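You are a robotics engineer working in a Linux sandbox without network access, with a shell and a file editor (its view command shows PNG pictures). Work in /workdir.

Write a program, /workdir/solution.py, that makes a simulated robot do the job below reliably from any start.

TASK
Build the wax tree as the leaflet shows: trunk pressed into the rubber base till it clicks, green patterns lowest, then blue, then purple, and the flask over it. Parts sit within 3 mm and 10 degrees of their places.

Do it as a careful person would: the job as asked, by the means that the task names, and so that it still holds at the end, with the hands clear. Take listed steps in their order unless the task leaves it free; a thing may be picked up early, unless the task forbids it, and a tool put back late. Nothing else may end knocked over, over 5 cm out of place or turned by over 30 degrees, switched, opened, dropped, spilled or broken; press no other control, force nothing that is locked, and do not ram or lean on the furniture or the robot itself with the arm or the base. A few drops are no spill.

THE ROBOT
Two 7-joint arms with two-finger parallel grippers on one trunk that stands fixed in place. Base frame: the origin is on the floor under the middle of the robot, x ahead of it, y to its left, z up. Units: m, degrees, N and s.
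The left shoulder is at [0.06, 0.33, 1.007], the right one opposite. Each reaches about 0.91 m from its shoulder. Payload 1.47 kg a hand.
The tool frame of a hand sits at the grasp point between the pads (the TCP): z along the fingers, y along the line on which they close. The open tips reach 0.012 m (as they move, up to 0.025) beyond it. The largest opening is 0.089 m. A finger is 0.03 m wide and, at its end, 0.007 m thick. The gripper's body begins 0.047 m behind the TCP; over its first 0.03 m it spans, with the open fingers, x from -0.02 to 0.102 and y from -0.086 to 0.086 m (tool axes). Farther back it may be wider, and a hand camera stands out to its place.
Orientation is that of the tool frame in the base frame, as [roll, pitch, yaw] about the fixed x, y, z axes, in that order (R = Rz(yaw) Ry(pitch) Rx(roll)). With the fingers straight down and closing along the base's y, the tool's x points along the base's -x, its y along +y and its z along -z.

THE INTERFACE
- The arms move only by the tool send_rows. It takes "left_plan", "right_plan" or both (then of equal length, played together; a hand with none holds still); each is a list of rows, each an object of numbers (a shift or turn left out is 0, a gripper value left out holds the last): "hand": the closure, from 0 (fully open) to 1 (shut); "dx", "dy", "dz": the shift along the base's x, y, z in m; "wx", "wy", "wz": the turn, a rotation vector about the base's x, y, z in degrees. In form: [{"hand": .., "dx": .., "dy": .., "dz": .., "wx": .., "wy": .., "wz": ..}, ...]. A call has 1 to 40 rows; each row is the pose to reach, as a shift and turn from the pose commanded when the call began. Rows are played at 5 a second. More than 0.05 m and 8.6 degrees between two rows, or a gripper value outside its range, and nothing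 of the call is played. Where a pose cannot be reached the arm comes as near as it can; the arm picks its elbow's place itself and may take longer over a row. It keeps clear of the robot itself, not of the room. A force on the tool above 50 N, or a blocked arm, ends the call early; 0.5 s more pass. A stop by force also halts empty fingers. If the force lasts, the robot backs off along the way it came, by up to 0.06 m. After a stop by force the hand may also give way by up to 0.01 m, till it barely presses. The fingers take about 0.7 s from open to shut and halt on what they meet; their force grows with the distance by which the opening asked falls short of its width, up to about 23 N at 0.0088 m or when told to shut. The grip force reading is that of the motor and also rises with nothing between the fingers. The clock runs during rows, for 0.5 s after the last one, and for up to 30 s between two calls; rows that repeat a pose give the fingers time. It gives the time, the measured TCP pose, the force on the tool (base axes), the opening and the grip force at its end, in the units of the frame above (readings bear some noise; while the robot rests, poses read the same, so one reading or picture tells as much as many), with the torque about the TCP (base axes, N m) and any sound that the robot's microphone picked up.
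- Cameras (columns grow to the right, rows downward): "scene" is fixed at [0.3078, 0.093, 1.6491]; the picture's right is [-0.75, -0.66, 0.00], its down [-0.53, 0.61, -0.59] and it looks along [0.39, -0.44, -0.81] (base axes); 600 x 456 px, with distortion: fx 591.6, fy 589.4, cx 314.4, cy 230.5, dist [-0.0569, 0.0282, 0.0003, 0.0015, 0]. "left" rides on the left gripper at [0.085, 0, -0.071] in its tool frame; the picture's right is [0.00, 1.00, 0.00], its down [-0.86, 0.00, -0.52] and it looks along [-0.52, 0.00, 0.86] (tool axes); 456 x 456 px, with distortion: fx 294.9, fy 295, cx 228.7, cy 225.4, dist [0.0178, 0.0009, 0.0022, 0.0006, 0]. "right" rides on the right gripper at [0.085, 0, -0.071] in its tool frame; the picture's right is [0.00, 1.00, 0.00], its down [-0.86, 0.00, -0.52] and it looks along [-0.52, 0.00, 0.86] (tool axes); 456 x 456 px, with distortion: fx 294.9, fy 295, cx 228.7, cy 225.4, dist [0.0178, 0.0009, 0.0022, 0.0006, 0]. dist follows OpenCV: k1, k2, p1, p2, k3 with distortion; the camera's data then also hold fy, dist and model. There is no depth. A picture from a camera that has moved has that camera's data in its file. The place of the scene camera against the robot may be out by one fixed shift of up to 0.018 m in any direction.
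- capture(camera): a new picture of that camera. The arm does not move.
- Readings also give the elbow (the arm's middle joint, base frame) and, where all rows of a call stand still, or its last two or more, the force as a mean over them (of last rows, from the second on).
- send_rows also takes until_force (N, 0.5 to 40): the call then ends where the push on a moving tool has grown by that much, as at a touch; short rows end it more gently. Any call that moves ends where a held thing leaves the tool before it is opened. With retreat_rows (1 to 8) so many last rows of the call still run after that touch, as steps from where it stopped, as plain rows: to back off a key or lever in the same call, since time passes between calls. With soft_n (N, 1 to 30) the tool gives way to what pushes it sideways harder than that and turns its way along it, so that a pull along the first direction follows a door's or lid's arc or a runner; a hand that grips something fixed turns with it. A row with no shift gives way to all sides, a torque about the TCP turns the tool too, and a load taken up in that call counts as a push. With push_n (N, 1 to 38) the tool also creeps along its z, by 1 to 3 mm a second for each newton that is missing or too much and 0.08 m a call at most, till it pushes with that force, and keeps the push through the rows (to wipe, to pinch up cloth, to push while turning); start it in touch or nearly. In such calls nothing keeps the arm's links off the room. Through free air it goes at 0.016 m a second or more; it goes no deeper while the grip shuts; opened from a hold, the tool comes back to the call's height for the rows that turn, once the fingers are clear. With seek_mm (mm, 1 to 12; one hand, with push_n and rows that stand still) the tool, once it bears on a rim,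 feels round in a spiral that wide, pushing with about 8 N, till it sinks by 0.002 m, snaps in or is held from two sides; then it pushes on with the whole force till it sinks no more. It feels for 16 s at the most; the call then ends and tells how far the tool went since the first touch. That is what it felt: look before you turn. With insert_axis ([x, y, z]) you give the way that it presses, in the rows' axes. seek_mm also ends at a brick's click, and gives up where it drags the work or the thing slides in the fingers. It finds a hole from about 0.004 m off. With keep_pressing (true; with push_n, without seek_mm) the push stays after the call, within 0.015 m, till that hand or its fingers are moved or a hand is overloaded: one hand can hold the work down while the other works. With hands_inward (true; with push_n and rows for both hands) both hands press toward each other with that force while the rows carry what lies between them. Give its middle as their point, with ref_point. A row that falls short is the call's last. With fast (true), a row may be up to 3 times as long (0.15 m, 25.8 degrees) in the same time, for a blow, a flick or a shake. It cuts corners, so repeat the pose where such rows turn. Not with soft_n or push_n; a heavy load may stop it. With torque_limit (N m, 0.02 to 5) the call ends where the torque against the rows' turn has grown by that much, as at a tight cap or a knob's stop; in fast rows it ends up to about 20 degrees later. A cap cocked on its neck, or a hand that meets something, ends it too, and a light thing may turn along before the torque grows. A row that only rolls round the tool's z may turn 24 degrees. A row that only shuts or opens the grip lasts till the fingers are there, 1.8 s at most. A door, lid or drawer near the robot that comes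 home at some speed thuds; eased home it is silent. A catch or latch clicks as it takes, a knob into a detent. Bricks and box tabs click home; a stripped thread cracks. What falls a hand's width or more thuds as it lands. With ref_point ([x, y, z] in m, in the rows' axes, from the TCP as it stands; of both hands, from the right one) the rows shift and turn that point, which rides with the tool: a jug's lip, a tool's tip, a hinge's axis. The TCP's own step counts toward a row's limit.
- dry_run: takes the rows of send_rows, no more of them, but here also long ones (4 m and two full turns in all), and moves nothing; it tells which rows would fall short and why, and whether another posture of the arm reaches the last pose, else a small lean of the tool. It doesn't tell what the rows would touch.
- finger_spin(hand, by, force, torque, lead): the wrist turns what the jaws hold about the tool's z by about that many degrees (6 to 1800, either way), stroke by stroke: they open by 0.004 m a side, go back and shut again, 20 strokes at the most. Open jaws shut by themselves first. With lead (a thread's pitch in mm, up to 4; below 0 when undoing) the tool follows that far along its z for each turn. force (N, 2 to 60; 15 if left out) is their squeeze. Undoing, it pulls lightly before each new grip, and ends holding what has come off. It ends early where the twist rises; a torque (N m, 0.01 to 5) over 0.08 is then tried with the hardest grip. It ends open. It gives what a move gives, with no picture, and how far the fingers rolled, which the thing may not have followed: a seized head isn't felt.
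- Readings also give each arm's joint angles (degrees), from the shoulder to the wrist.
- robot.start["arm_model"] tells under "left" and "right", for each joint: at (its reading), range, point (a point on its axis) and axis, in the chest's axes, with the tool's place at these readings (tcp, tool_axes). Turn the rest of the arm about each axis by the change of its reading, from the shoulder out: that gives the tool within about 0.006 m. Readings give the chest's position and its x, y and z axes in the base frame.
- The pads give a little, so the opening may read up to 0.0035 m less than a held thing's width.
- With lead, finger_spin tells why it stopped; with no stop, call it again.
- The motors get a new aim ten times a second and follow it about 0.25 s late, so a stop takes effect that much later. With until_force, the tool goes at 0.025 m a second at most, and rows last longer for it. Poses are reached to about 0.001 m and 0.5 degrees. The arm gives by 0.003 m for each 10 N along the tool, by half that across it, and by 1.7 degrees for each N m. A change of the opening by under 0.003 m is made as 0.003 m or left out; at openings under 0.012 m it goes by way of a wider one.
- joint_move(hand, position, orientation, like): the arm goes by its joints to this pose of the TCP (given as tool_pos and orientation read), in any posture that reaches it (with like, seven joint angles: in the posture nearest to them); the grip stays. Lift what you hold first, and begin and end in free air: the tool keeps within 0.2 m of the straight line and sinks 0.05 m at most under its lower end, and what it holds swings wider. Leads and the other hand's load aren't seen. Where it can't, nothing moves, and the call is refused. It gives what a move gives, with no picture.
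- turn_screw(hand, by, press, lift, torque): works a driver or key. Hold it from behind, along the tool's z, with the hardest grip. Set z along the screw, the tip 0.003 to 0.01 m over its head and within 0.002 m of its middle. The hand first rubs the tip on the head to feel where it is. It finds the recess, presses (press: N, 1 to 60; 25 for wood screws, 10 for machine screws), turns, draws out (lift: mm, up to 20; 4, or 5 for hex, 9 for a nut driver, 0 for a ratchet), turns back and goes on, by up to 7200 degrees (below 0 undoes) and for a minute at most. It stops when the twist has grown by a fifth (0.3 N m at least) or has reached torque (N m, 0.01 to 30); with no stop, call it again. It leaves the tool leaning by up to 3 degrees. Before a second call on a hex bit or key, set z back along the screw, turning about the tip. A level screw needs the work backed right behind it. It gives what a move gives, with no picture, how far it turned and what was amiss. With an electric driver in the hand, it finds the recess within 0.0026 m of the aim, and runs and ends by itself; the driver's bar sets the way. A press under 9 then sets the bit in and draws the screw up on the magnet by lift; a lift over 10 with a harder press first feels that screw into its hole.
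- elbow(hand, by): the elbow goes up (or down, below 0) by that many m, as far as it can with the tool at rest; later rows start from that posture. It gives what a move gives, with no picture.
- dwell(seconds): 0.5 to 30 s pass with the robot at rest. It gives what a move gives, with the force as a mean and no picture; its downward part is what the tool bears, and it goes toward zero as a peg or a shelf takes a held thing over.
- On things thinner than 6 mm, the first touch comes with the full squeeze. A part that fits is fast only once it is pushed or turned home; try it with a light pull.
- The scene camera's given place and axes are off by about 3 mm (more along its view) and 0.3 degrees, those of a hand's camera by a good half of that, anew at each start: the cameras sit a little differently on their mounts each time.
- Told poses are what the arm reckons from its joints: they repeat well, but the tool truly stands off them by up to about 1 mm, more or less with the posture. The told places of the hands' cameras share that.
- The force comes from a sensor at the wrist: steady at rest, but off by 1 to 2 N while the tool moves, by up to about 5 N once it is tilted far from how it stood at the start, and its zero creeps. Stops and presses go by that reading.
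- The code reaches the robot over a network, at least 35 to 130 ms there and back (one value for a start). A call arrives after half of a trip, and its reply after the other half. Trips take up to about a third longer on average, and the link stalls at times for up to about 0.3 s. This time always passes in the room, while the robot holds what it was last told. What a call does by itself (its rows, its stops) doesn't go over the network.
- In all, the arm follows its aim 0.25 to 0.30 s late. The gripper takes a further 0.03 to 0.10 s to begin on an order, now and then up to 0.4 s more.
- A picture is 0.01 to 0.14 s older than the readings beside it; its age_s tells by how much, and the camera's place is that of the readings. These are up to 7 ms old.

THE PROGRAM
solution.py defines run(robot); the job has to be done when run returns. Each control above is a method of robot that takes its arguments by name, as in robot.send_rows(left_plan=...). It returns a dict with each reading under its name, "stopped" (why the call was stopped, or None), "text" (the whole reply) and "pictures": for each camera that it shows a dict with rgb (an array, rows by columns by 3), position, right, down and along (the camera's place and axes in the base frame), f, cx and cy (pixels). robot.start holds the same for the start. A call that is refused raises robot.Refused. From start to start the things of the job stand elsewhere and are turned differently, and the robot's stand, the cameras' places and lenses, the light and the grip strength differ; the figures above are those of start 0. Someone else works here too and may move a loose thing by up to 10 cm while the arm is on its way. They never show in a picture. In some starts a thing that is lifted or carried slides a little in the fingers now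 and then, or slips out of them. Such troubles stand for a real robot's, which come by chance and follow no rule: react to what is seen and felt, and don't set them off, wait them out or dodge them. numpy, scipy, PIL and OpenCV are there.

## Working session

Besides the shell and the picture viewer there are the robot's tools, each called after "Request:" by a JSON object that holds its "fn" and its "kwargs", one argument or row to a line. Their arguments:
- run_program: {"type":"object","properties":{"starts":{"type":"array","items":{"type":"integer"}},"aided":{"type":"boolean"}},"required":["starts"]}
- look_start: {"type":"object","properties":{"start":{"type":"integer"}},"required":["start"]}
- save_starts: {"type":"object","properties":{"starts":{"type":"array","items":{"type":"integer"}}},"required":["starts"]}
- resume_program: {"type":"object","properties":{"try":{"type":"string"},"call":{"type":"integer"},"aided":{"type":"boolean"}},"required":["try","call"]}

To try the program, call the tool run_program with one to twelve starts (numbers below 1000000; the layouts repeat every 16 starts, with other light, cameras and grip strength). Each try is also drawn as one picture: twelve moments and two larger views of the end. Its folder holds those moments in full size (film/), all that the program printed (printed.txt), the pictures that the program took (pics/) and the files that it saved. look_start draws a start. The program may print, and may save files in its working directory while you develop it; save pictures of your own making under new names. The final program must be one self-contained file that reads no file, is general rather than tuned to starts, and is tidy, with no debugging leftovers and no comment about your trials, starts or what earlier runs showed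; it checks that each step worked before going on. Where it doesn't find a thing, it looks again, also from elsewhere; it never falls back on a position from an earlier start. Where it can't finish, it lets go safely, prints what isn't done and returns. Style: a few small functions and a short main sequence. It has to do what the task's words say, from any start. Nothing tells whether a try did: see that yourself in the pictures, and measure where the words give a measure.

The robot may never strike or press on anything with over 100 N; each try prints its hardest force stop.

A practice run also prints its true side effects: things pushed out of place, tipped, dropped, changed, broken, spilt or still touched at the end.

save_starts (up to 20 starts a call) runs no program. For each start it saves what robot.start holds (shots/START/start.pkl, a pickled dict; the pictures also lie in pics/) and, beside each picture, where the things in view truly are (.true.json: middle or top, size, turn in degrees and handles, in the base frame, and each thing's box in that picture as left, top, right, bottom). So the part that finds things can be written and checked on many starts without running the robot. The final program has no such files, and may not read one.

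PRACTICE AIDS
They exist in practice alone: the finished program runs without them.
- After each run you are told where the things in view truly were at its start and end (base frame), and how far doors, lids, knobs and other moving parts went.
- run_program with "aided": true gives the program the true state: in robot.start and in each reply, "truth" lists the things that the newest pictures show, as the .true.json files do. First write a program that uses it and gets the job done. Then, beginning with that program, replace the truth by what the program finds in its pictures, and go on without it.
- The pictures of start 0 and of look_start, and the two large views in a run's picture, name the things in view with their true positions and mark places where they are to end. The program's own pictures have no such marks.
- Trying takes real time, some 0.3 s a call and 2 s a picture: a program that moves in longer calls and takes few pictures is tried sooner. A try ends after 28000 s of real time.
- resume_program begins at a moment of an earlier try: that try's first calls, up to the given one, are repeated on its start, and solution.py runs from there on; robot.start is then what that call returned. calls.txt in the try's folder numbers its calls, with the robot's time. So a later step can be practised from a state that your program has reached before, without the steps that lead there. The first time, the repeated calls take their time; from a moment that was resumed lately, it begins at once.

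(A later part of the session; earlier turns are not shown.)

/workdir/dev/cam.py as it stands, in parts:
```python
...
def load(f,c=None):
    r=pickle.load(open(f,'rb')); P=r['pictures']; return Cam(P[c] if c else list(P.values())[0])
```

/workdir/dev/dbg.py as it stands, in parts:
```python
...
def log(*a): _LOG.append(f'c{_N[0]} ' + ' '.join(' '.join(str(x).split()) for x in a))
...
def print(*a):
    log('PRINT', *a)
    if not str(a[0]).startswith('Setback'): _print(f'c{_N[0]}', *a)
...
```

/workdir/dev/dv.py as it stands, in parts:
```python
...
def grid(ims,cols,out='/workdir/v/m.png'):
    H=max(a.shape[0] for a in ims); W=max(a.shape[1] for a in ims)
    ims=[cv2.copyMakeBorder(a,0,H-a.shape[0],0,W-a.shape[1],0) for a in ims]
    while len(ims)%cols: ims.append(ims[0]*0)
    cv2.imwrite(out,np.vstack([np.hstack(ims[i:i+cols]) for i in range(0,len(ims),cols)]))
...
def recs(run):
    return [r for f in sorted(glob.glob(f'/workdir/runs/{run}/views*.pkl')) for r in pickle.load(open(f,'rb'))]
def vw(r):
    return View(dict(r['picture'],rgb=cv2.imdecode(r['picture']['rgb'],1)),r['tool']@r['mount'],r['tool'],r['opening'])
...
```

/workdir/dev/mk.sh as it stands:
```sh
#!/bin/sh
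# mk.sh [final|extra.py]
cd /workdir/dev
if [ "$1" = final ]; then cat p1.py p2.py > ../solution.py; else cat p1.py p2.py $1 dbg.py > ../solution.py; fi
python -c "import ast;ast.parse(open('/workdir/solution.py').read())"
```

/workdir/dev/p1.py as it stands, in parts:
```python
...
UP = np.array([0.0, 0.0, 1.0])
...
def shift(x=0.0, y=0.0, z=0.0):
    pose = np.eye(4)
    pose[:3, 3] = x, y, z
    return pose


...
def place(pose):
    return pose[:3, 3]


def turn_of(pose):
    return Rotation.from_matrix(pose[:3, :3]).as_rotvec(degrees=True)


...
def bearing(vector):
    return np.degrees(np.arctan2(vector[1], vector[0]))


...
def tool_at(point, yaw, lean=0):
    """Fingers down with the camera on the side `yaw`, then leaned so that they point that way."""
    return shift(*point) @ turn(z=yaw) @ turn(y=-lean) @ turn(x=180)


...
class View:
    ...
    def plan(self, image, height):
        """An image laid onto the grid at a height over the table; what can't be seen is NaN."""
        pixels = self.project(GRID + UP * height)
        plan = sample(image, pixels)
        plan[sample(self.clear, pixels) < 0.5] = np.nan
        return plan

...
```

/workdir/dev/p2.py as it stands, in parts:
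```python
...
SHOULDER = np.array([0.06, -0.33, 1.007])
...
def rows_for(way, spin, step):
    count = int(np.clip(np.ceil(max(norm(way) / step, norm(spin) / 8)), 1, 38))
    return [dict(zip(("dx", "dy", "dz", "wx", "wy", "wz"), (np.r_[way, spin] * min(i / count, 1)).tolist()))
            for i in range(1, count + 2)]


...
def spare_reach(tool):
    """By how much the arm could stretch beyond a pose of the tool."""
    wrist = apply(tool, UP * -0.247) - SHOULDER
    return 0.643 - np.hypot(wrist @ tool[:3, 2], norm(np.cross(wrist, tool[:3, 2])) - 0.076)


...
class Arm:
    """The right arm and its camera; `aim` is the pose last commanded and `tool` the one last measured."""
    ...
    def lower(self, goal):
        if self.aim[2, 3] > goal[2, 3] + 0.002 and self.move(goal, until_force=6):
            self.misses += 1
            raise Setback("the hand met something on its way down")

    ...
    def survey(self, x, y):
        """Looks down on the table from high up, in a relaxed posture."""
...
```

Request:
{"fn": "run_program", "kwargs": {
  "starts": [0,1,2,3]
}}

```text
start 0: the program ran to its end; ended at 178 s after 115 calls; force stops 0; side effects: tr band3 broken; tr signet0 broken; tr bezel0 broken; picture: runs/013_start0/film.png
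truly, at the start (base frame, m): rubber sprue base middle [0.668, -0.398, 0.752], turned -84.0 degrees; wax band pattern middle [0.593, -0.167, 0.763], turned -57.0 degrees; wax band pattern middle [0.616, -0.202, 0.763], turned -57.0 degrees; wax band pattern middle [0.639, -0.238, 0.763], turned -57.0 degrees; wax band pattern middle [0.661, -0.273, 0.763], turned -57.0 degrees; wax signet pattern middle [0.632, -0.142, 0.764], turned -57.0 degrees; wax signet pattern middle [0.655, -0.177, 0.764], turned -57.0 degrees; wax signet pattern middle [0.677, -0.213, 0.764], turned -57.0 degrees; wax signet pattern middle [0.7, -0.248, 0.764], turned -57.0 degrees; wax bezel pattern middle [0.671, -0.117, 0.766], turned -57.0 degrees; wax bezel pattern middle [0.694, -0.153, 0.766], turned -57.0 degrees; wax bezel pattern middle [0.716, -0.188, 0.766], turned -57.0 degrees; wax bezel pattern middle [0.739, -0.223, 0.766], turned -57.0 degrees; casting flask middle [0.838, -0.587, 0.805], turned -115.0 degrees; wax sprue trunk middle [0.643, -0.614, 0.801], turned -89.0 degrees; trunk holder middle [0.643, -0.614, 0.75], turned -89.0 degrees
truly, at the end (base frame, m): rubber sprue base middle [0.668, -0.398, 0.752], turned -84.0 degrees; wax band pattern middle [0.593, -0.167, 0.763], turned -57.0 degrees; wax band pattern middle [0.616, -0.202, 0.763], turned -57.0 degrees; wax band pattern middle [0.639, -0.238, 0.763], turned -57.0 degrees; wax band pattern middle [0.661, -0.273, 0.763], turned -57.0 degrees; wax signet pattern middle [0.631, -0.142, 0.765], turned -57.0 degrees; wax signet pattern middle [0.655, -0.177, 0.764], turned -57.0 degrees; wax signet pattern middle [0.677, -0.213, 0.764], turned -57.0 degrees; wax signet pattern middle [0.7, -0.248,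 0.764], turned -57.0 degrees; wax bezel pattern middle [0.67, -0.118, 0.766], turned -57.0 degrees; wax bezel pattern middle [0.694, -0.153, 0.766], turned -57.0 degrees; wax bezel pattern middle [0.716, -0.188, 0.766], turned -57.0 degrees; wax bezel pattern middle [0.739, -0.224, 0.766], turned -57.0 degrees; casting flask middle [0.838, -0.587, 0.805], turned -115.0 degrees; wax sprue trunk middle [0.643, -0.614, 0.801], turned -89.0 degrees; pattern block middle [0.666, -0.195, 0.748], turned -57.0 degrees
c11 empty [(31, 30.8, 0.1), (21, 20.9, 0.1), (26, 25.5, 0.0), (20, 19.6, 0.1), (26, 25.5, 0.1), (19, 18.7, 0.2), (26, 25.5, 0.0), (16, 15.6, 0.0)]
c43 green 22:21.6/0.1 21.5:21.6/0.1 21:20.9/0.0 20.6:20.9/0.0 20.2:20.9/1.5 19.8:20.9/3.0 19.4:20.9/2.0 19:20.5/3.9 18.5:20.5/4.5 18:20.5/4.3 17:19.6/5.2 16:19.1/5.8crack
c78 blue 22:22.0/0.1 21.5:20.9/0.1 21:20.9/0.1 20.6:20.9/2.0 20.2:20.9/2.2 19.8:20.9/2.0 19.4:20.9/2.6 19:20.9/4.3 18.5:20.9/4.2 18:20.9/4.7 17:20.0/6.5 16:19.1/6.5crack
c113 purple 22:22.0/0.1 21.5:21.1/0.0 21:21.1/0.0 20.6:20.9/1.1 20.2:20.9/2.0 19.8:20.9/1.5 19.4:20.9/2.6 19:20.5/3.9 18.5:20.5/4.1 18:20.5/4.9 17:19.6/5.6 16:18.5/6.6crack
c115 pics 7 setbacks 0 real s 186

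start 1: the program ran to its end; ended at 132 s after 85 calls; force stops 0; side effects: tr band2 broken; tr signet3 broken; tr bezel3 broken; picture: runs/013_start1/film.png
truly, at the start (base frame, m): rubber sprue base middle [0.705, -0.38, 0.752], turned -90.0 degrees; wax band pattern middle [0.606, -0.135, 0.763], turned -99.0 degrees; wax band pattern middle [0.599, -0.177, 0.763], turned -99.0 degrees; wax band pattern middle [0.592, -0.218, 0.763], turned -99.0 degrees; wax band pattern middle [0.585, -0.26, 0.763], turned -99.0 degrees; wax signet pattern middle [0.651, -0.143, 0.764], turned -99.0 degrees; wax signet pattern middle [0.644, -0.184, 0.764], turned -99.0 degrees; wax signet pattern middle [0.637, -0.226, 0.764], turned -99.0 degrees; wax signet pattern middle [0.631, -0.267, 0.764], turned -99.0 degrees; wax bezel pattern middle [0.696, -0.15, 0.766], turned -99.0 degrees; wax bezel pattern middle [0.69, -0.192, 0.766], turned -99.0 degrees; wax bezel pattern middle [0.683, -0.233, 0.766], turned -99.0 degrees; wax bezel pattern middle [0.676, -0.275, 0.766], turned -99.0 degrees; casting flask middle [0.804, -0.509, 0.805], turned -85.0 degrees; wax sprue trunk middle [0.607, -0.591, 0.801], turned -84.0 degrees; trunk holder middle [0.607, -0.591, 0.75], turned -84.0 degrees
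truly, at the end (base frame, m): rubber sprue base middle [0.705, -0.38, 0.752], turned -90.0 degrees; wax band pattern middle [0.606, -0.135, 0.763], turned -99.0 degrees; wax band pattern middle [0.599, -0.177, 0.763], turned -99.0 degrees; wax band pattern middle [0.592, -0.22, 0.763], turned -100.0 degrees; wax band pattern middle [0.585, -0.26, 0.763], turned -99.0 degrees; wax signet pattern middle [0.651, -0.143, 0.764], turned -99.0 degrees; wax signet pattern middle [0.644, -0.184, 0.764], turned -99.0 degrees; wax signet pattern middle [0.637, -0.226, 0.764], turned -99.0 degrees; wax signet pattern middle [0.632, -0.267, 0.765], turned -100.0 degrees; wax bezel pattern middle [0.696, -0.15, 0.766], turned -99.0 degrees; wax bezel pattern middle [0.69, -0.192, 0.766], turned -99.0 degrees; wax bezel pattern middle [0.683, -0.233, 0.766], turned -99.0 degrees; wax bezel pattern middle [0.675, -0.275, 0.766], turned -99.0 degrees; casting flask middle [0.804, -0.509, 0.805], turned -85.0 degrees; wax sprue trunk middle [0.607, -0.591, 0.801], turned -84.0 degrees; pattern block middle [0.641, -0.205, 0.748], turned -99.0 degrees
c11 empty [(31, 30.7, 0.1), (21, 20.7, 0.1), (26, 25.9, 0.1), (20, 20.0, 0.0), (26, 25.9, 0.1), (19, 18.9, 0.2), (26, 25.9, 0.1), (16, 15.9, 0.0)]
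c33 green 22:21.5/0.1 21.5:21.5/0.0 21:20.7/0.3 20.6:20.7/0.4 20.2:20.7/1.5 19.8:20.7/2.5 19.4:19.6/0.2crack
c58 blue 22:21.1/0.0 21.5:21.1/0.0 21:20.7/1.1 20.6:20.7/0.2 20.2:20.7/2.5 19.8:20.7/2.8 19.4:19.2/0.0crack
c83 purple 22:21.8/0.0 21.5:20.7/0.3 21:20.7/0.0 20.6:20.7/1.8 20.2:20.7/2.2 19.8:20.7/3.2 19.4:19.6/0.0crack
c85 pics 7 setbacks 0 real s 117

start 2: the program ran to its end; ended at 165 s after 111 calls; force stops 0; side effects: tr band2 broken; tr signet3 broken; tr bezel3 broken; picture: runs/013_start2/film.png
truly, at the start (base frame, m): rubber sprue base middle [0.708, -0.366, 0.752], turned -114.0 degrees; wax band pattern middle [0.587, -0.069, 0.763], turned -107.0 degrees; wax band pattern middle [0.575, -0.109, 0.763], turned -107.0 degrees; wax band pattern middle [0.563, -0.149, 0.763], turned -107.0 degrees; wax band pattern middle [0.55, -0.189, 0.763], turned -107.0 degrees; wax signet pattern middle [0.631, -0.083, 0.764], turned -107.0 degrees; wax signet pattern middle [0.619, -0.123, 0.764], turned -107.0 degrees; wax signet pattern middle [0.606, -0.163, 0.764], turned -107.0 degrees; wax signet pattern middle [0.594, -0.203, 0.764], turned -107.0 degrees; wax bezel pattern middle [0.675, -0.096, 0.766], turned -107.0 degrees; wax bezel pattern middle [0.663, -0.136, 0.766], turned -107.0 degrees; wax bezel pattern middle [0.65, -0.176, 0.766], turned -107.0 degrees; wax bezel pattern middle [0.638, -0.216, 0.766], turned -107.0 degrees; casting flask middle [0.794, -0.65, 0.805], turned -123.0 degrees; wax sprue trunk middle [0.576, -0.509, 0.801], turned -94.0 degrees; trunk holder middle [0.576, -0.509, 0.75], turned -94.0 degrees
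truly, at the end (base frame, m): rubber sprue base middle [0.708, -0.366, 0.752], turned -114.0 degrees; wax band pattern middle [0.587, -0.069, 0.763], turned -107.0 degrees; wax band pattern middle [0.575, -0.109, 0.763], turned -107.0 degrees; wax band pattern middle [0.562, -0.149, 0.763], turned -108.0 degrees; wax band pattern middle [0.55, -0.189, 0.763], turned -107.0 degrees; wax signet pattern middle [0.631, -0.082, 0.764], turned -107.0 degrees; wax signet pattern middle [0.619, -0.123, 0.764], turned -107.0 degrees; wax signet pattern middle [0.606, -0.163, 0.764], turned -107.0 degrees; wax signet pattern middle [0.595, -0.204, 0.764], turned -108.0 degrees; wax bezel pattern middle [0.675, -0.096, 0.766], turned -107.0 degrees; wax bezel pattern middle [0.663, -0.136, 0.766], turned -107.0 degrees; wax bezel pattern middle [0.65, -0.176, 0.766], turned -107.0 degrees; wax bezel pattern middle [0.637, -0.216, 0.766], turned -109.0 degrees; casting flask middle [0.794, -0.65, 0.805], turned -123.0 degrees; wax sprue trunk middle [0.576, -0.509, 0.801], turned -94.0 degrees; pattern block middle [0.613, -0.143, 0.748], turned -107.0 degrees
c11 empty [(31, 30.7, 0.0), (21, 20.9, 0.0), (26, 26.1, 0.1), (20, 20.0, 0.1), (26, 26.1, 0.1), (19, 18.8, 0.0), (26, 26.1, 0.1), (16, 15.9, 0.1)]
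c41 green 22:21.5/0.0 21.5:21.5/0.1 21:20.9/0.8 20.6:20.9/0.2 20.2:20.9/1.6 19.8:20.9/3.2 19.4:20.9/2.4 19:20.3/4.0 18.5:20.0/4.5 18:20.0/5.3 17:18.8/5.0crack
c76 blue 22:22.0/0.1 21.5:20.9/0.1 21:20.9/0.1 20.6:20.9/0.0 20.2:20.9/1.9 19.8:20.9/2.5 19.4:20.9/3.0 19:20.9/4.5 18.5:20.9/5.3 18:20.9/5.7 17:19.7/6.3 16:19.1/7.7crack
c109 purple 22:21.5/0.0 21.5:21.5/0.0 21:21.2/0.7 20.6:20.9/2.0 20.2:20.9/2.2 19.8:20.9/2.4 19.4:20.9/2.7 19:20.3/4.1 18.5:20.0/4.7 18:20.0/5.2 17:18.8/5.1crack
c111 pics 7 setbacks 0 real s 166

start 3: the program ran to its end; ended at 134 s after 81 calls; force stops 0; side effects: tr band3 broken; tr signet0 broken; tr bezel1 broken; picture: runs/013_start3/film.png
truly, at the start (base frame, m): rubber sprue base middle [0.663, -0.378, 0.752], turned -82.0 degrees; wax band pattern middle [0.58, -0.114, 0.763], turned -87.0 degrees; wax band pattern middle [0.583, -0.155, 0.763], turned -87.0 degrees; wax band pattern middle [0.585, -0.197, 0.763], turned -87.0 degrees; wax band pattern middle [0.588, -0.239, 0.763], turned -87.0 degrees; wax signet pattern middle [0.626, -0.111, 0.764], turned -87.0 degrees; wax signet pattern middle [0.629, -0.153, 0.764], turned -87.0 degrees; wax signet pattern middle [0.631, -0.195, 0.764], turned -87.0 degrees; wax signet pattern middle [0.634, -0.236, 0.764], turned -87.0 degrees; wax bezel pattern middle [0.672, -0.108, 0.766], turned -87.0 degrees; wax bezel pattern middle [0.675, -0.15, 0.766], turned -87.0 degrees; wax bezel pattern middle [0.677, -0.192, 0.766], turned -87.0 degrees; wax bezel pattern middle [0.68, -0.234, 0.766], turned -87.0 degrees; casting flask middle [0.747, -0.59, 0.805], turned -62.0 degrees; wax sprue trunk middle [0.584, -0.513, 0.801], turned -65.0 degrees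; trunk holder middle [0.584, -0.513, 0.75], turned -65.0 degrees
truly, at the end (base frame, m): rubber sprue base middle [0.663, -0.378, 0.752], turned -82.0 degrees; wax band pattern middle [0.58, -0.114, 0.763], turned -87.0 degrees; wax band pattern middle [0.583, -0.155, 0.763], turned -87.0 degrees; wax band pattern middle [0.585, -0.197, 0.763], turned -87.0 degrees; wax band pattern middle [0.587, -0.239, 0.763], turned -85.0 degrees; wax signet pattern middle [0.625, -0.111, 0.765], turned -86.0 degrees; wax signet pattern middle [0.629, -0.153, 0.764], turned -87.0 degrees; wax signet pattern middle [0.631, -0.195, 0.764], turned -87.0 degrees; wax signet pattern middle [0.634, -0.237, 0.764], turned -87.0 degrees; wax bezel pattern middle [0.672, -0.108, 0.766], turned -87.0 degrees; wax bezel pattern middle [0.674, -0.151, 0.766], turned -84.0 degrees; wax bezel pattern middle [0.677, -0.192, 0.766], turned -87.0 degrees; wax bezel pattern middle [0.68, -0.234, 0.766], turned -87.0 degrees; casting flask middle [0.747, -0.59, 0.805], turned -62.0 degrees; wax sprue trunk middle [0.584, -0.513, 0.801], turned -65.0 degrees; pattern block middle [0.63, -0.174, 0.748], turned -87.0 degrees
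c11 empty [(31, 30.7, 0.0), (21, 20.9, 0.1), (26, 25.5, 0.0), (20, 20.0, 0.0), (26, 25.5, 0.1), (19, 18.8, 0.0), (26, 25.5, 0.0), (16, 15.9, 0.0)]
c33 green 22:22.3/0.0 21.5:21.2/0.0 21:21.2/0.0 20.6:20.9/1.5 20.2:20.9/2.3 19.8:20.9/2.2 19.4:18.8/0.1crack
c56 blue 22:21.5/0.1 21.5:21.5/0.0 21:20.9/1.3 20.6:20.9/0.5 20.2:20.9/2.2 19.8:19.1/0.1crack
c79 purple 22:21.5/0.0 21.5:21.5/0.1 21:20.9/0.6 20.6:21.2/0.4 20.2:20.9/1.6 19.8:19.7/0.1crack
c81 pics 7 setbacks 0 real s 121
```

```bash
cd /workdir/dev && cat kin.py; ls; python - <<'EOF'
import pickle,glob
s=pickle.load(open(sorted(glob.glob('/workdir/shots/*/start.pkl'))[0],'rb'))
m=s['arm_model']['right']
print(m if len(str(m))<1500 else str(m)[:1500])
EOF
```

```text
from cam import *
S=pickle.load(open('../shots/0/start.pkl','rb'))
def fk(q,side='right',allp=False):
    m=S['arm_model'][side]; R=np.eye(3); t=np.zeros(3); P=[]
    for a,p,q0,qq in zip(m['axis'],m['point'],m['at'],q):
        a=np.array(a); p=np.array(p); P.append(R@p+t+[0,0,1.007]); Q=Rot.from_rotvec(a/np.linalg.norm(a)*np.radians(qq-q0)).as_matrix()
        t=t+R@(p-Q@p); R=R@Q
    o=(R@np.array(m['tcp'])+t+[0,0,1.007],R@np.array(m['tool_axes']).T)
    return o+(P,) if allp else o
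def ik(p,R,q0,side='right'):
    rg=np.array(S['arm_model'][side]['range'])
    def f(q):
        a,B=fk(q,side); return np.r_[(a-p)*1000,Rot.from_matrix(B@R.T).as_rotvec(degrees=True)*3,(q-q0)*0.002,q[2]*0.01]
    s=least_squares(f,q0,bounds=(rg[:,0],rg[:,1])); return s.x,np.linalg.norm(s.fun[:6])
def Rz(d): return Rot.from_euler('z',d,degrees=True).as_matrix()
def Ry(d): return Rot.from_euler('y',d,degrees=True).as_matrix()
def ori(yaw,lean=0): return Rz(yaw)@Ry(-lean)@np.diag([1.,-1,-1])
if __name__=='__main__':
  q0=np.array([0,30,0,80,0,50,0.])
  print(ik([.6,-.35,1.0],ori(0,20),q0))
  for b in [(.665,-.41),(.744,-.357),(.727,-.411)]:
    for lean in [45,25]:
      print(b,lean)
      for yaw in [-135,-115,-90,-45,0,45,70,90]:
        R=ori(yaw,lean); p=np.r_[b,.85]-Rz(yaw)@[.04,0,0]; q,e=ik(p,R,q0); print('  ',yaw,q.round(0),round(e,1))
c1.py
c10.py
c11.py
c12.py
c13.py
c14.py
c15.py
c2.py
c3.py
c4.py
c5.py
c6.py
c7.py
c8.py
c9.py
cam.py
dbg.py
dbg_v1.py
dv.py
ex_crush.py
fit_trunk.py
k1.py
kin.py
layouts.json
lib0.py
mk.sh
mont.py
p1.py
p1_v1.py
p2.py
p2_v1.py
rig.py
show.py
t1.py
t2.py
t3.py
t4.py
t5.py
t6.py
t7.py
{'at': [-83.81, -26.06, 53.61, 115.52, 20.9, 81.36, 143.53], 'range': [[-175.0, 175.0], [-116.0, 118.0], [-175.0, 175.0], [-3.0, 181.0], [-175.0, 175.0], [-95.0, 178.0], [-175.0, 175.0]], 'point': [[0.06, -0.33, 0.0], [0.06, -0.33, 0.0], [0.0461, -0.202, 0.2632], [0.0912, -0.2253, 0.2769], [0.3886, -0.4109, 0.2964], [0.3886, -0.4109, 0.2964], [0.4495, -0.4562, 0.1993]], 'axis': [[0.0, 0.0, 1.0], [0.9942, 0.1078, 0.0], [-0.0474, 0.4368, 0.8983], [0.5119, 0.7828, -0.3537], [0.7944, -0.5881, -0.1518], [0.5948, 0.8039, -0.0012], [-0.0019, -0.0001, -1.0]], 'slides': [False, False, False, False, False, False, False], 'tcp': [0.4492, -0.4562, 0.0495], 'tool_axes':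 [[-1.0, 0.0005, 0.0019], [0.0005, 1.0, -0.0001], [-0.0019, -0.0001, -1.0]]}
```

```bash
cd /workdir/dev && cat > ex_reach.py <<'EOF'


def run(robot):
    aside = np.subtract((0.36, 0.36, 1.1), robot.start["left_tool_pos"])
    robot.send_rows(left_plan=rows_for(aside, np.zeros(3), 0.04))
    arm = Arm(robot); arm.survey(.62, -.2); n = 0
    for lean in (62, -32):
      for x in (.53, .62, .72):
        for y in (-.05, -.3, -.55):
            out = []
            for sw in range(-150, 151, 30):
                p = np.array([x, y, .765]); g = tool_at(p, bearing(p - SHOULDER) + sw, lean)
                mid = tool_at(p + UP * .16, (bearing(p - SHOULDER) + sw) / 2, (lean + 35) / 2)
                rows = [rows_for(place(t) - place(arm.aim), turn_of(t @ inv(arm.aim)), 1)[-1] for t in (shift(z=.16) @ g, g)]
                try: r = robot.dry_run(right_plan=rows)
                except robot.Refused as e: out.append('R'); continue
                t = r['text']; log('DRY', lean, x, y, sw, round(spare_reach(g) * 1000), t)
                out.append(f"{'x' if 'short' in t.split('clock')[0] and 'no row' not in t.lower() else 'o'}")
            print(lean, x, y, ' '.join(out))
EOF
./mk.sh ex_reach.py
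```

```text
(no output)
```

Request:
{"fn": "run_program", "kwargs": {
  "starts": [0],
  "aided": true
}}

```text
start 0: the program ran to its end; ended at 25 s after 201 calls; force stops 0; side effects: none; picture: runs/014_start0/film.png
truly, at the start (base frame, m): rubber sprue base middle [0.668, -0.398, 0.752], turned -84.0 degrees; wax band pattern middle [0.593, -0.167, 0.763], turned -57.0 degrees; wax band pattern middle [0.616, -0.202, 0.763], turned -57.0 degrees; wax band pattern middle [0.639, -0.238, 0.763], turned -57.0 degrees; wax band pattern middle [0.661, -0.273, 0.763], turned -57.0 degrees; wax signet pattern middle [0.632, -0.142, 0.764], turned -57.0 degrees; wax signet pattern middle [0.655, -0.177, 0.764], turned -57.0 degrees; wax signet pattern middle [0.677, -0.213, 0.764], turned -57.0 degrees; wax signet pattern middle [0.7, -0.248, 0.764], turned -57.0 degrees; wax bezel pattern middle [0.671, -0.117, 0.766], turned -57.0 degrees; wax bezel pattern middle [0.694, -0.153, 0.766], turned -57.0 degrees; wax bezel pattern middle [0.716, -0.188, 0.766], turned -57.0 degrees; wax bezel pattern middle [0.739, -0.223, 0.766], turned -57.0 degrees; casting flask middle [0.838, -0.587, 0.805], turned -115.0 degrees; wax sprue trunk middle [0.643, -0.614, 0.801], turned -89.0 degrees; trunk holder middle [0.643, -0.614, 0.75], turned -89.0 degrees
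truly, at the end (base frame, m): rubber sprue base middle [0.668, -0.398, 0.752], turned -84.0 degrees; wax band pattern middle [0.593, -0.167, 0.763], turned -57.0 degrees; wax band pattern middle [0.616, -0.202, 0.763], turned -57.0 degrees; wax band pattern middle [0.639, -0.238, 0.763], turned -57.0 degrees; wax band pattern middle [0.661, -0.273, 0.763], turned -57.0 degrees; wax signet pattern middle [0.632, -0.142, 0.764], turned -57.0 degrees; wax signet pattern middle [0.655, -0.177, 0.764], turned -57.0 degrees; wax signet pattern middle [0.677, -0.213, 0.764], turned -57.0 degrees; wax signet pattern middle [0.7, -0.248, 0.764], turned -57.0 degrees; wax bezel pattern middle [0.671, -0.117, 0.766], turned -57.0 degrees; wax bezel pattern middle [0.694, -0.153, 0.766], turned -57.0 degrees; wax bezel pattern middle [0.716, -0.188, 0.766], turned -57.0 degrees; wax bezel pattern middle [0.739, -0.223, 0.766], turned -57.0 degrees; casting flask middle [0.838, -0.587, 0.805], turned -115.0 degrees; pattern block middle [0.666, -0.195, 0.748], turned -57.0 degrees
c14 62 0.53 -0.05 x o o o o o o o o o x
c25 62 0.53 -0.3 o o o o o o o o o o o
c36 62 0.53 -0.55 x o o o o o o o o o x
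c47 62 0.62 -0.05 x x o o o o o o o x x
c58 62 0.62 -0.3 x o o o o o o o o o x
c69 62 0.62 -0.55 x x o o o o o o o x x
c80 62 0.72 -0.05 x x x o o o o o x x x
c91 62 0.72 -0.3 x x o o o o o o o x x
c102 62 0.72 -0.55 x x x o o o o o x x x
c113 -32 0.53 -0.05 o o o o o o o o o o o
c124 -32 0.53 -0.3 o o o o o o o o o o o
c135 -32 0.53 -0.55 o o o o o o o o o o o
c146 -32 0.62 -0.05 o o o o x x x o o o o
c157 -32 0.62 -0.3 o o o o o o o o o o o
c168 -32 0.62 -0.55 o o o o x x x o o o o
c179 -32 0.72 -0.05 o o x x x x x x x o o
c190 -32 0.72 -0.3 o o o x x x x x o o o
c201 -32 0.72 -0.55 o o o x x x x x o o o
c201 pics 1 setbacks 0 real s 49
```

```bash
cd /workdir/runs && grep DRY 014_start0/log.txt | cut -d' ' -f8- | sed 's/[0-9.]\+/N/g' | sort | uniq -c | sort -rn | cut -c1-420 | head
```

```text
    145 every row is in reach
     22 right hand would fall short: row N, N (row N: the arm is stretched; short by N m and N degrees; no clear posture reaches the last pose from here)
     12 right hand would fall short: row N, N (row N: the arm is stretched; short by N m and N degrees; no clear posture reaches the last pose from here; it does with the tool turned by [N, -N, N] degrees about the base axes)
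     10 right hand would fall short: row N, N (row N: the arm is stretched; short by N m and N degrees; no clear posture reaches the last pose from here; it does with the tool turned by [N, -N, -N] degrees about the base axes)
      5 right hand would fall short: row N, N (row N: the arm is stretched; short by N m and N degrees; no clear posture reaches the last pose from here; it does with the tool turned by [-N, -N, -N] degrees about the base axes)
      4 right hand would fall short: row N, N (row N: the arm is stretched; short by N m and N degrees; no clear posture reaches the last pose from here; it does with the tool turned by [-N, -N, N] degrees about the base axes)
```

```bash
cd /workdir/runs && grep DRY 014_start0/log.txt | awk '{print ($8=="every"?"ok":"short"), $7}' | sort -k1,1 -k2,2n | awk '{a[$1]=a[$1]" "$2} END{print "ok:", substr(a["ok"],1,80); print "short:", substr(a["short"],length(a["short"])-70)}'
```

```text
ok:  -2 -2 10 10 10 10 11 11 12 12 14 14 16 29 32 32 38 38 38 38 42 42 45 45 46 46 5
short: 5 -50 -42 -42 -40 -40 -34 -34 -33 -33 -25 -22 -22 -20 -20 -11 -11 -8 -8
```

```bash
cd /workdir/dev && grep -h " ! " ../runs/011_start*/log.txt | cut -d' ' -f3- | sed 's/[0-9.]\+/N/g' | sort | uniq -c | sort -rn | cut -c1-200 | head; cat > c16.py <<'EOF'
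from dv import *
ims=[]
for s in range(12):
    run=f'011_start{s}'
    R=[r for r in recs(run)[:30] if r['tool'][2,3]>1.1 and abs(r['tool'][1,3]+.2)<.06]
    v=vw(R[1]); c=np.log(v.plan(v.rgb,.016)+5); d=norm(c-np.nanmedian(c,(0,1)),axis=2)
    a=np.nan_to_num(v.plan(v.rgb,.016))[:,:,::-1].astype(np.uint8).copy(); a[d>.25]=a[d>.25]*.5+[0,120,120]; a[d>.35]=a[d>.35]*.5+[0,0,120]
    ims.append(a[:260,120:][::-1,::-1])
grid(ims,3)
EOF
python c16.py
```

```text
    173  ! send_rows stopped in row N (right hand): the force on the tool changed by as much as was asked; the None
     75  ! send_rows stopped in row N (right hand): the force on the tool changed by as much as was asked; the  None
     12  ! send_rows  snap
      2  ! send_rows stopped in row N (right hand): the held thing left the tool; the commanded pose is now the thudTraceback (most recent call last):
  File "/workdir/dev/c16.py", line 6, in <module>
    v=vw(R[1]); c=np.log(v.plan(v.rgb,.016)+5); d=norm(c-np.nanmedian(c,(0,1)),axis=2)
         ~^^^
IndexError: list index out of range
```

View /workdir/v/m.png

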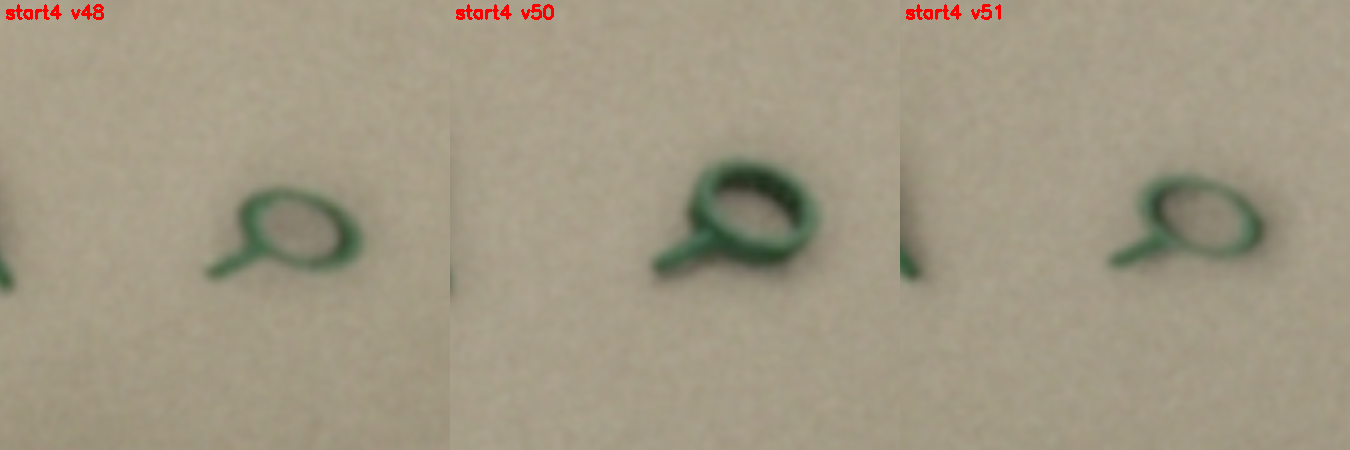

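```bash
cd /workdir/dev && sed -i "s/if r\['tool'\]\[2,3\]>1.1 and abs(r\['tool'\]\[1,3\]+.2)<.06/if r['tool'][2,3]>1.05/; s/v=vw(R\[1\])/print(R[-1]['tool'][:3,3]); v=vw(R[-1])/" c16.py && python c16.py | head -3
```

```text
[ 0.62 -0.2   1.12]Traceback (most recent call last):
  File "/workdir/dev/c16.py", line 6, in <module>
    print(R[-1]['tool'][:3,3]); v=vw(R[-1]); c=np.log(v.plan(v.rgb,.016)+5); d=norm(c-np.nanmedian(c,(0,1)),axis=2)
          ~^^^^
IndexError: list index out of range
```

View /workdir/v/m.png

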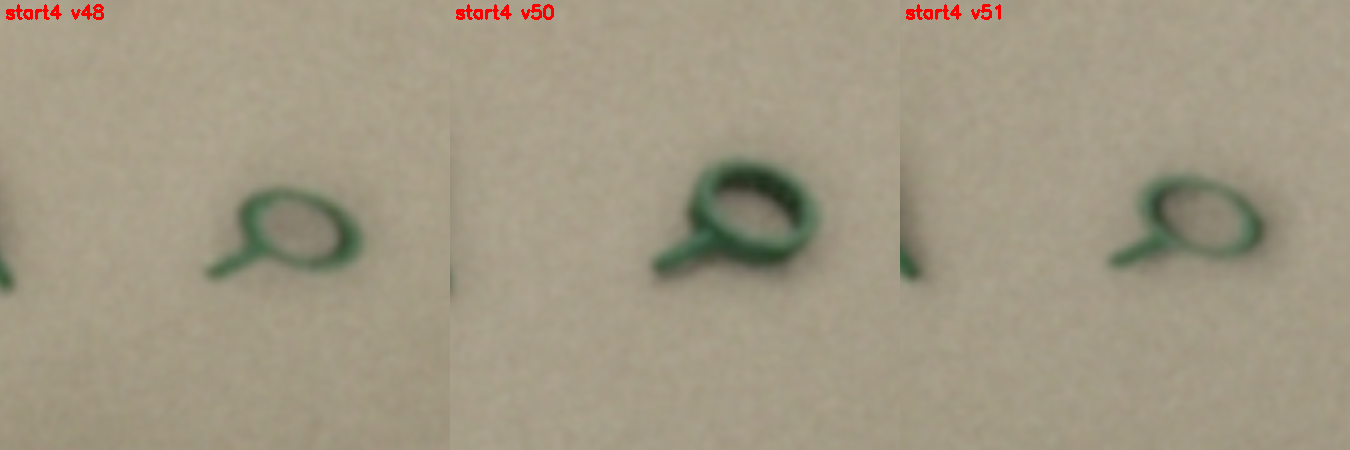

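```bash
cd /workdir/dev && ls -d ../runs/011_* | xargs -n1 basename | tr '\n' ' '; sed -i "s/^for s in range(12):/for run in [d.split('\/')[-1] for d in sorted(glob.glob('..\/runs\/011_*'))]:/; /run=f'011/d" c16.py && sed -i "s/    print(R\[-1\]\['tool'\]\[:3,3\]); v=/    if not R: print('none',run,len(recs(run))); continue\n    v=/" c16.py && python c16.py && echo drawn
```

```text
011_start0 011_start10 011_start11 011_start12 011_start13 011_start14 011_start2 011_start3 011_start5 011_start6 011_start8 011_start9 drawn
```

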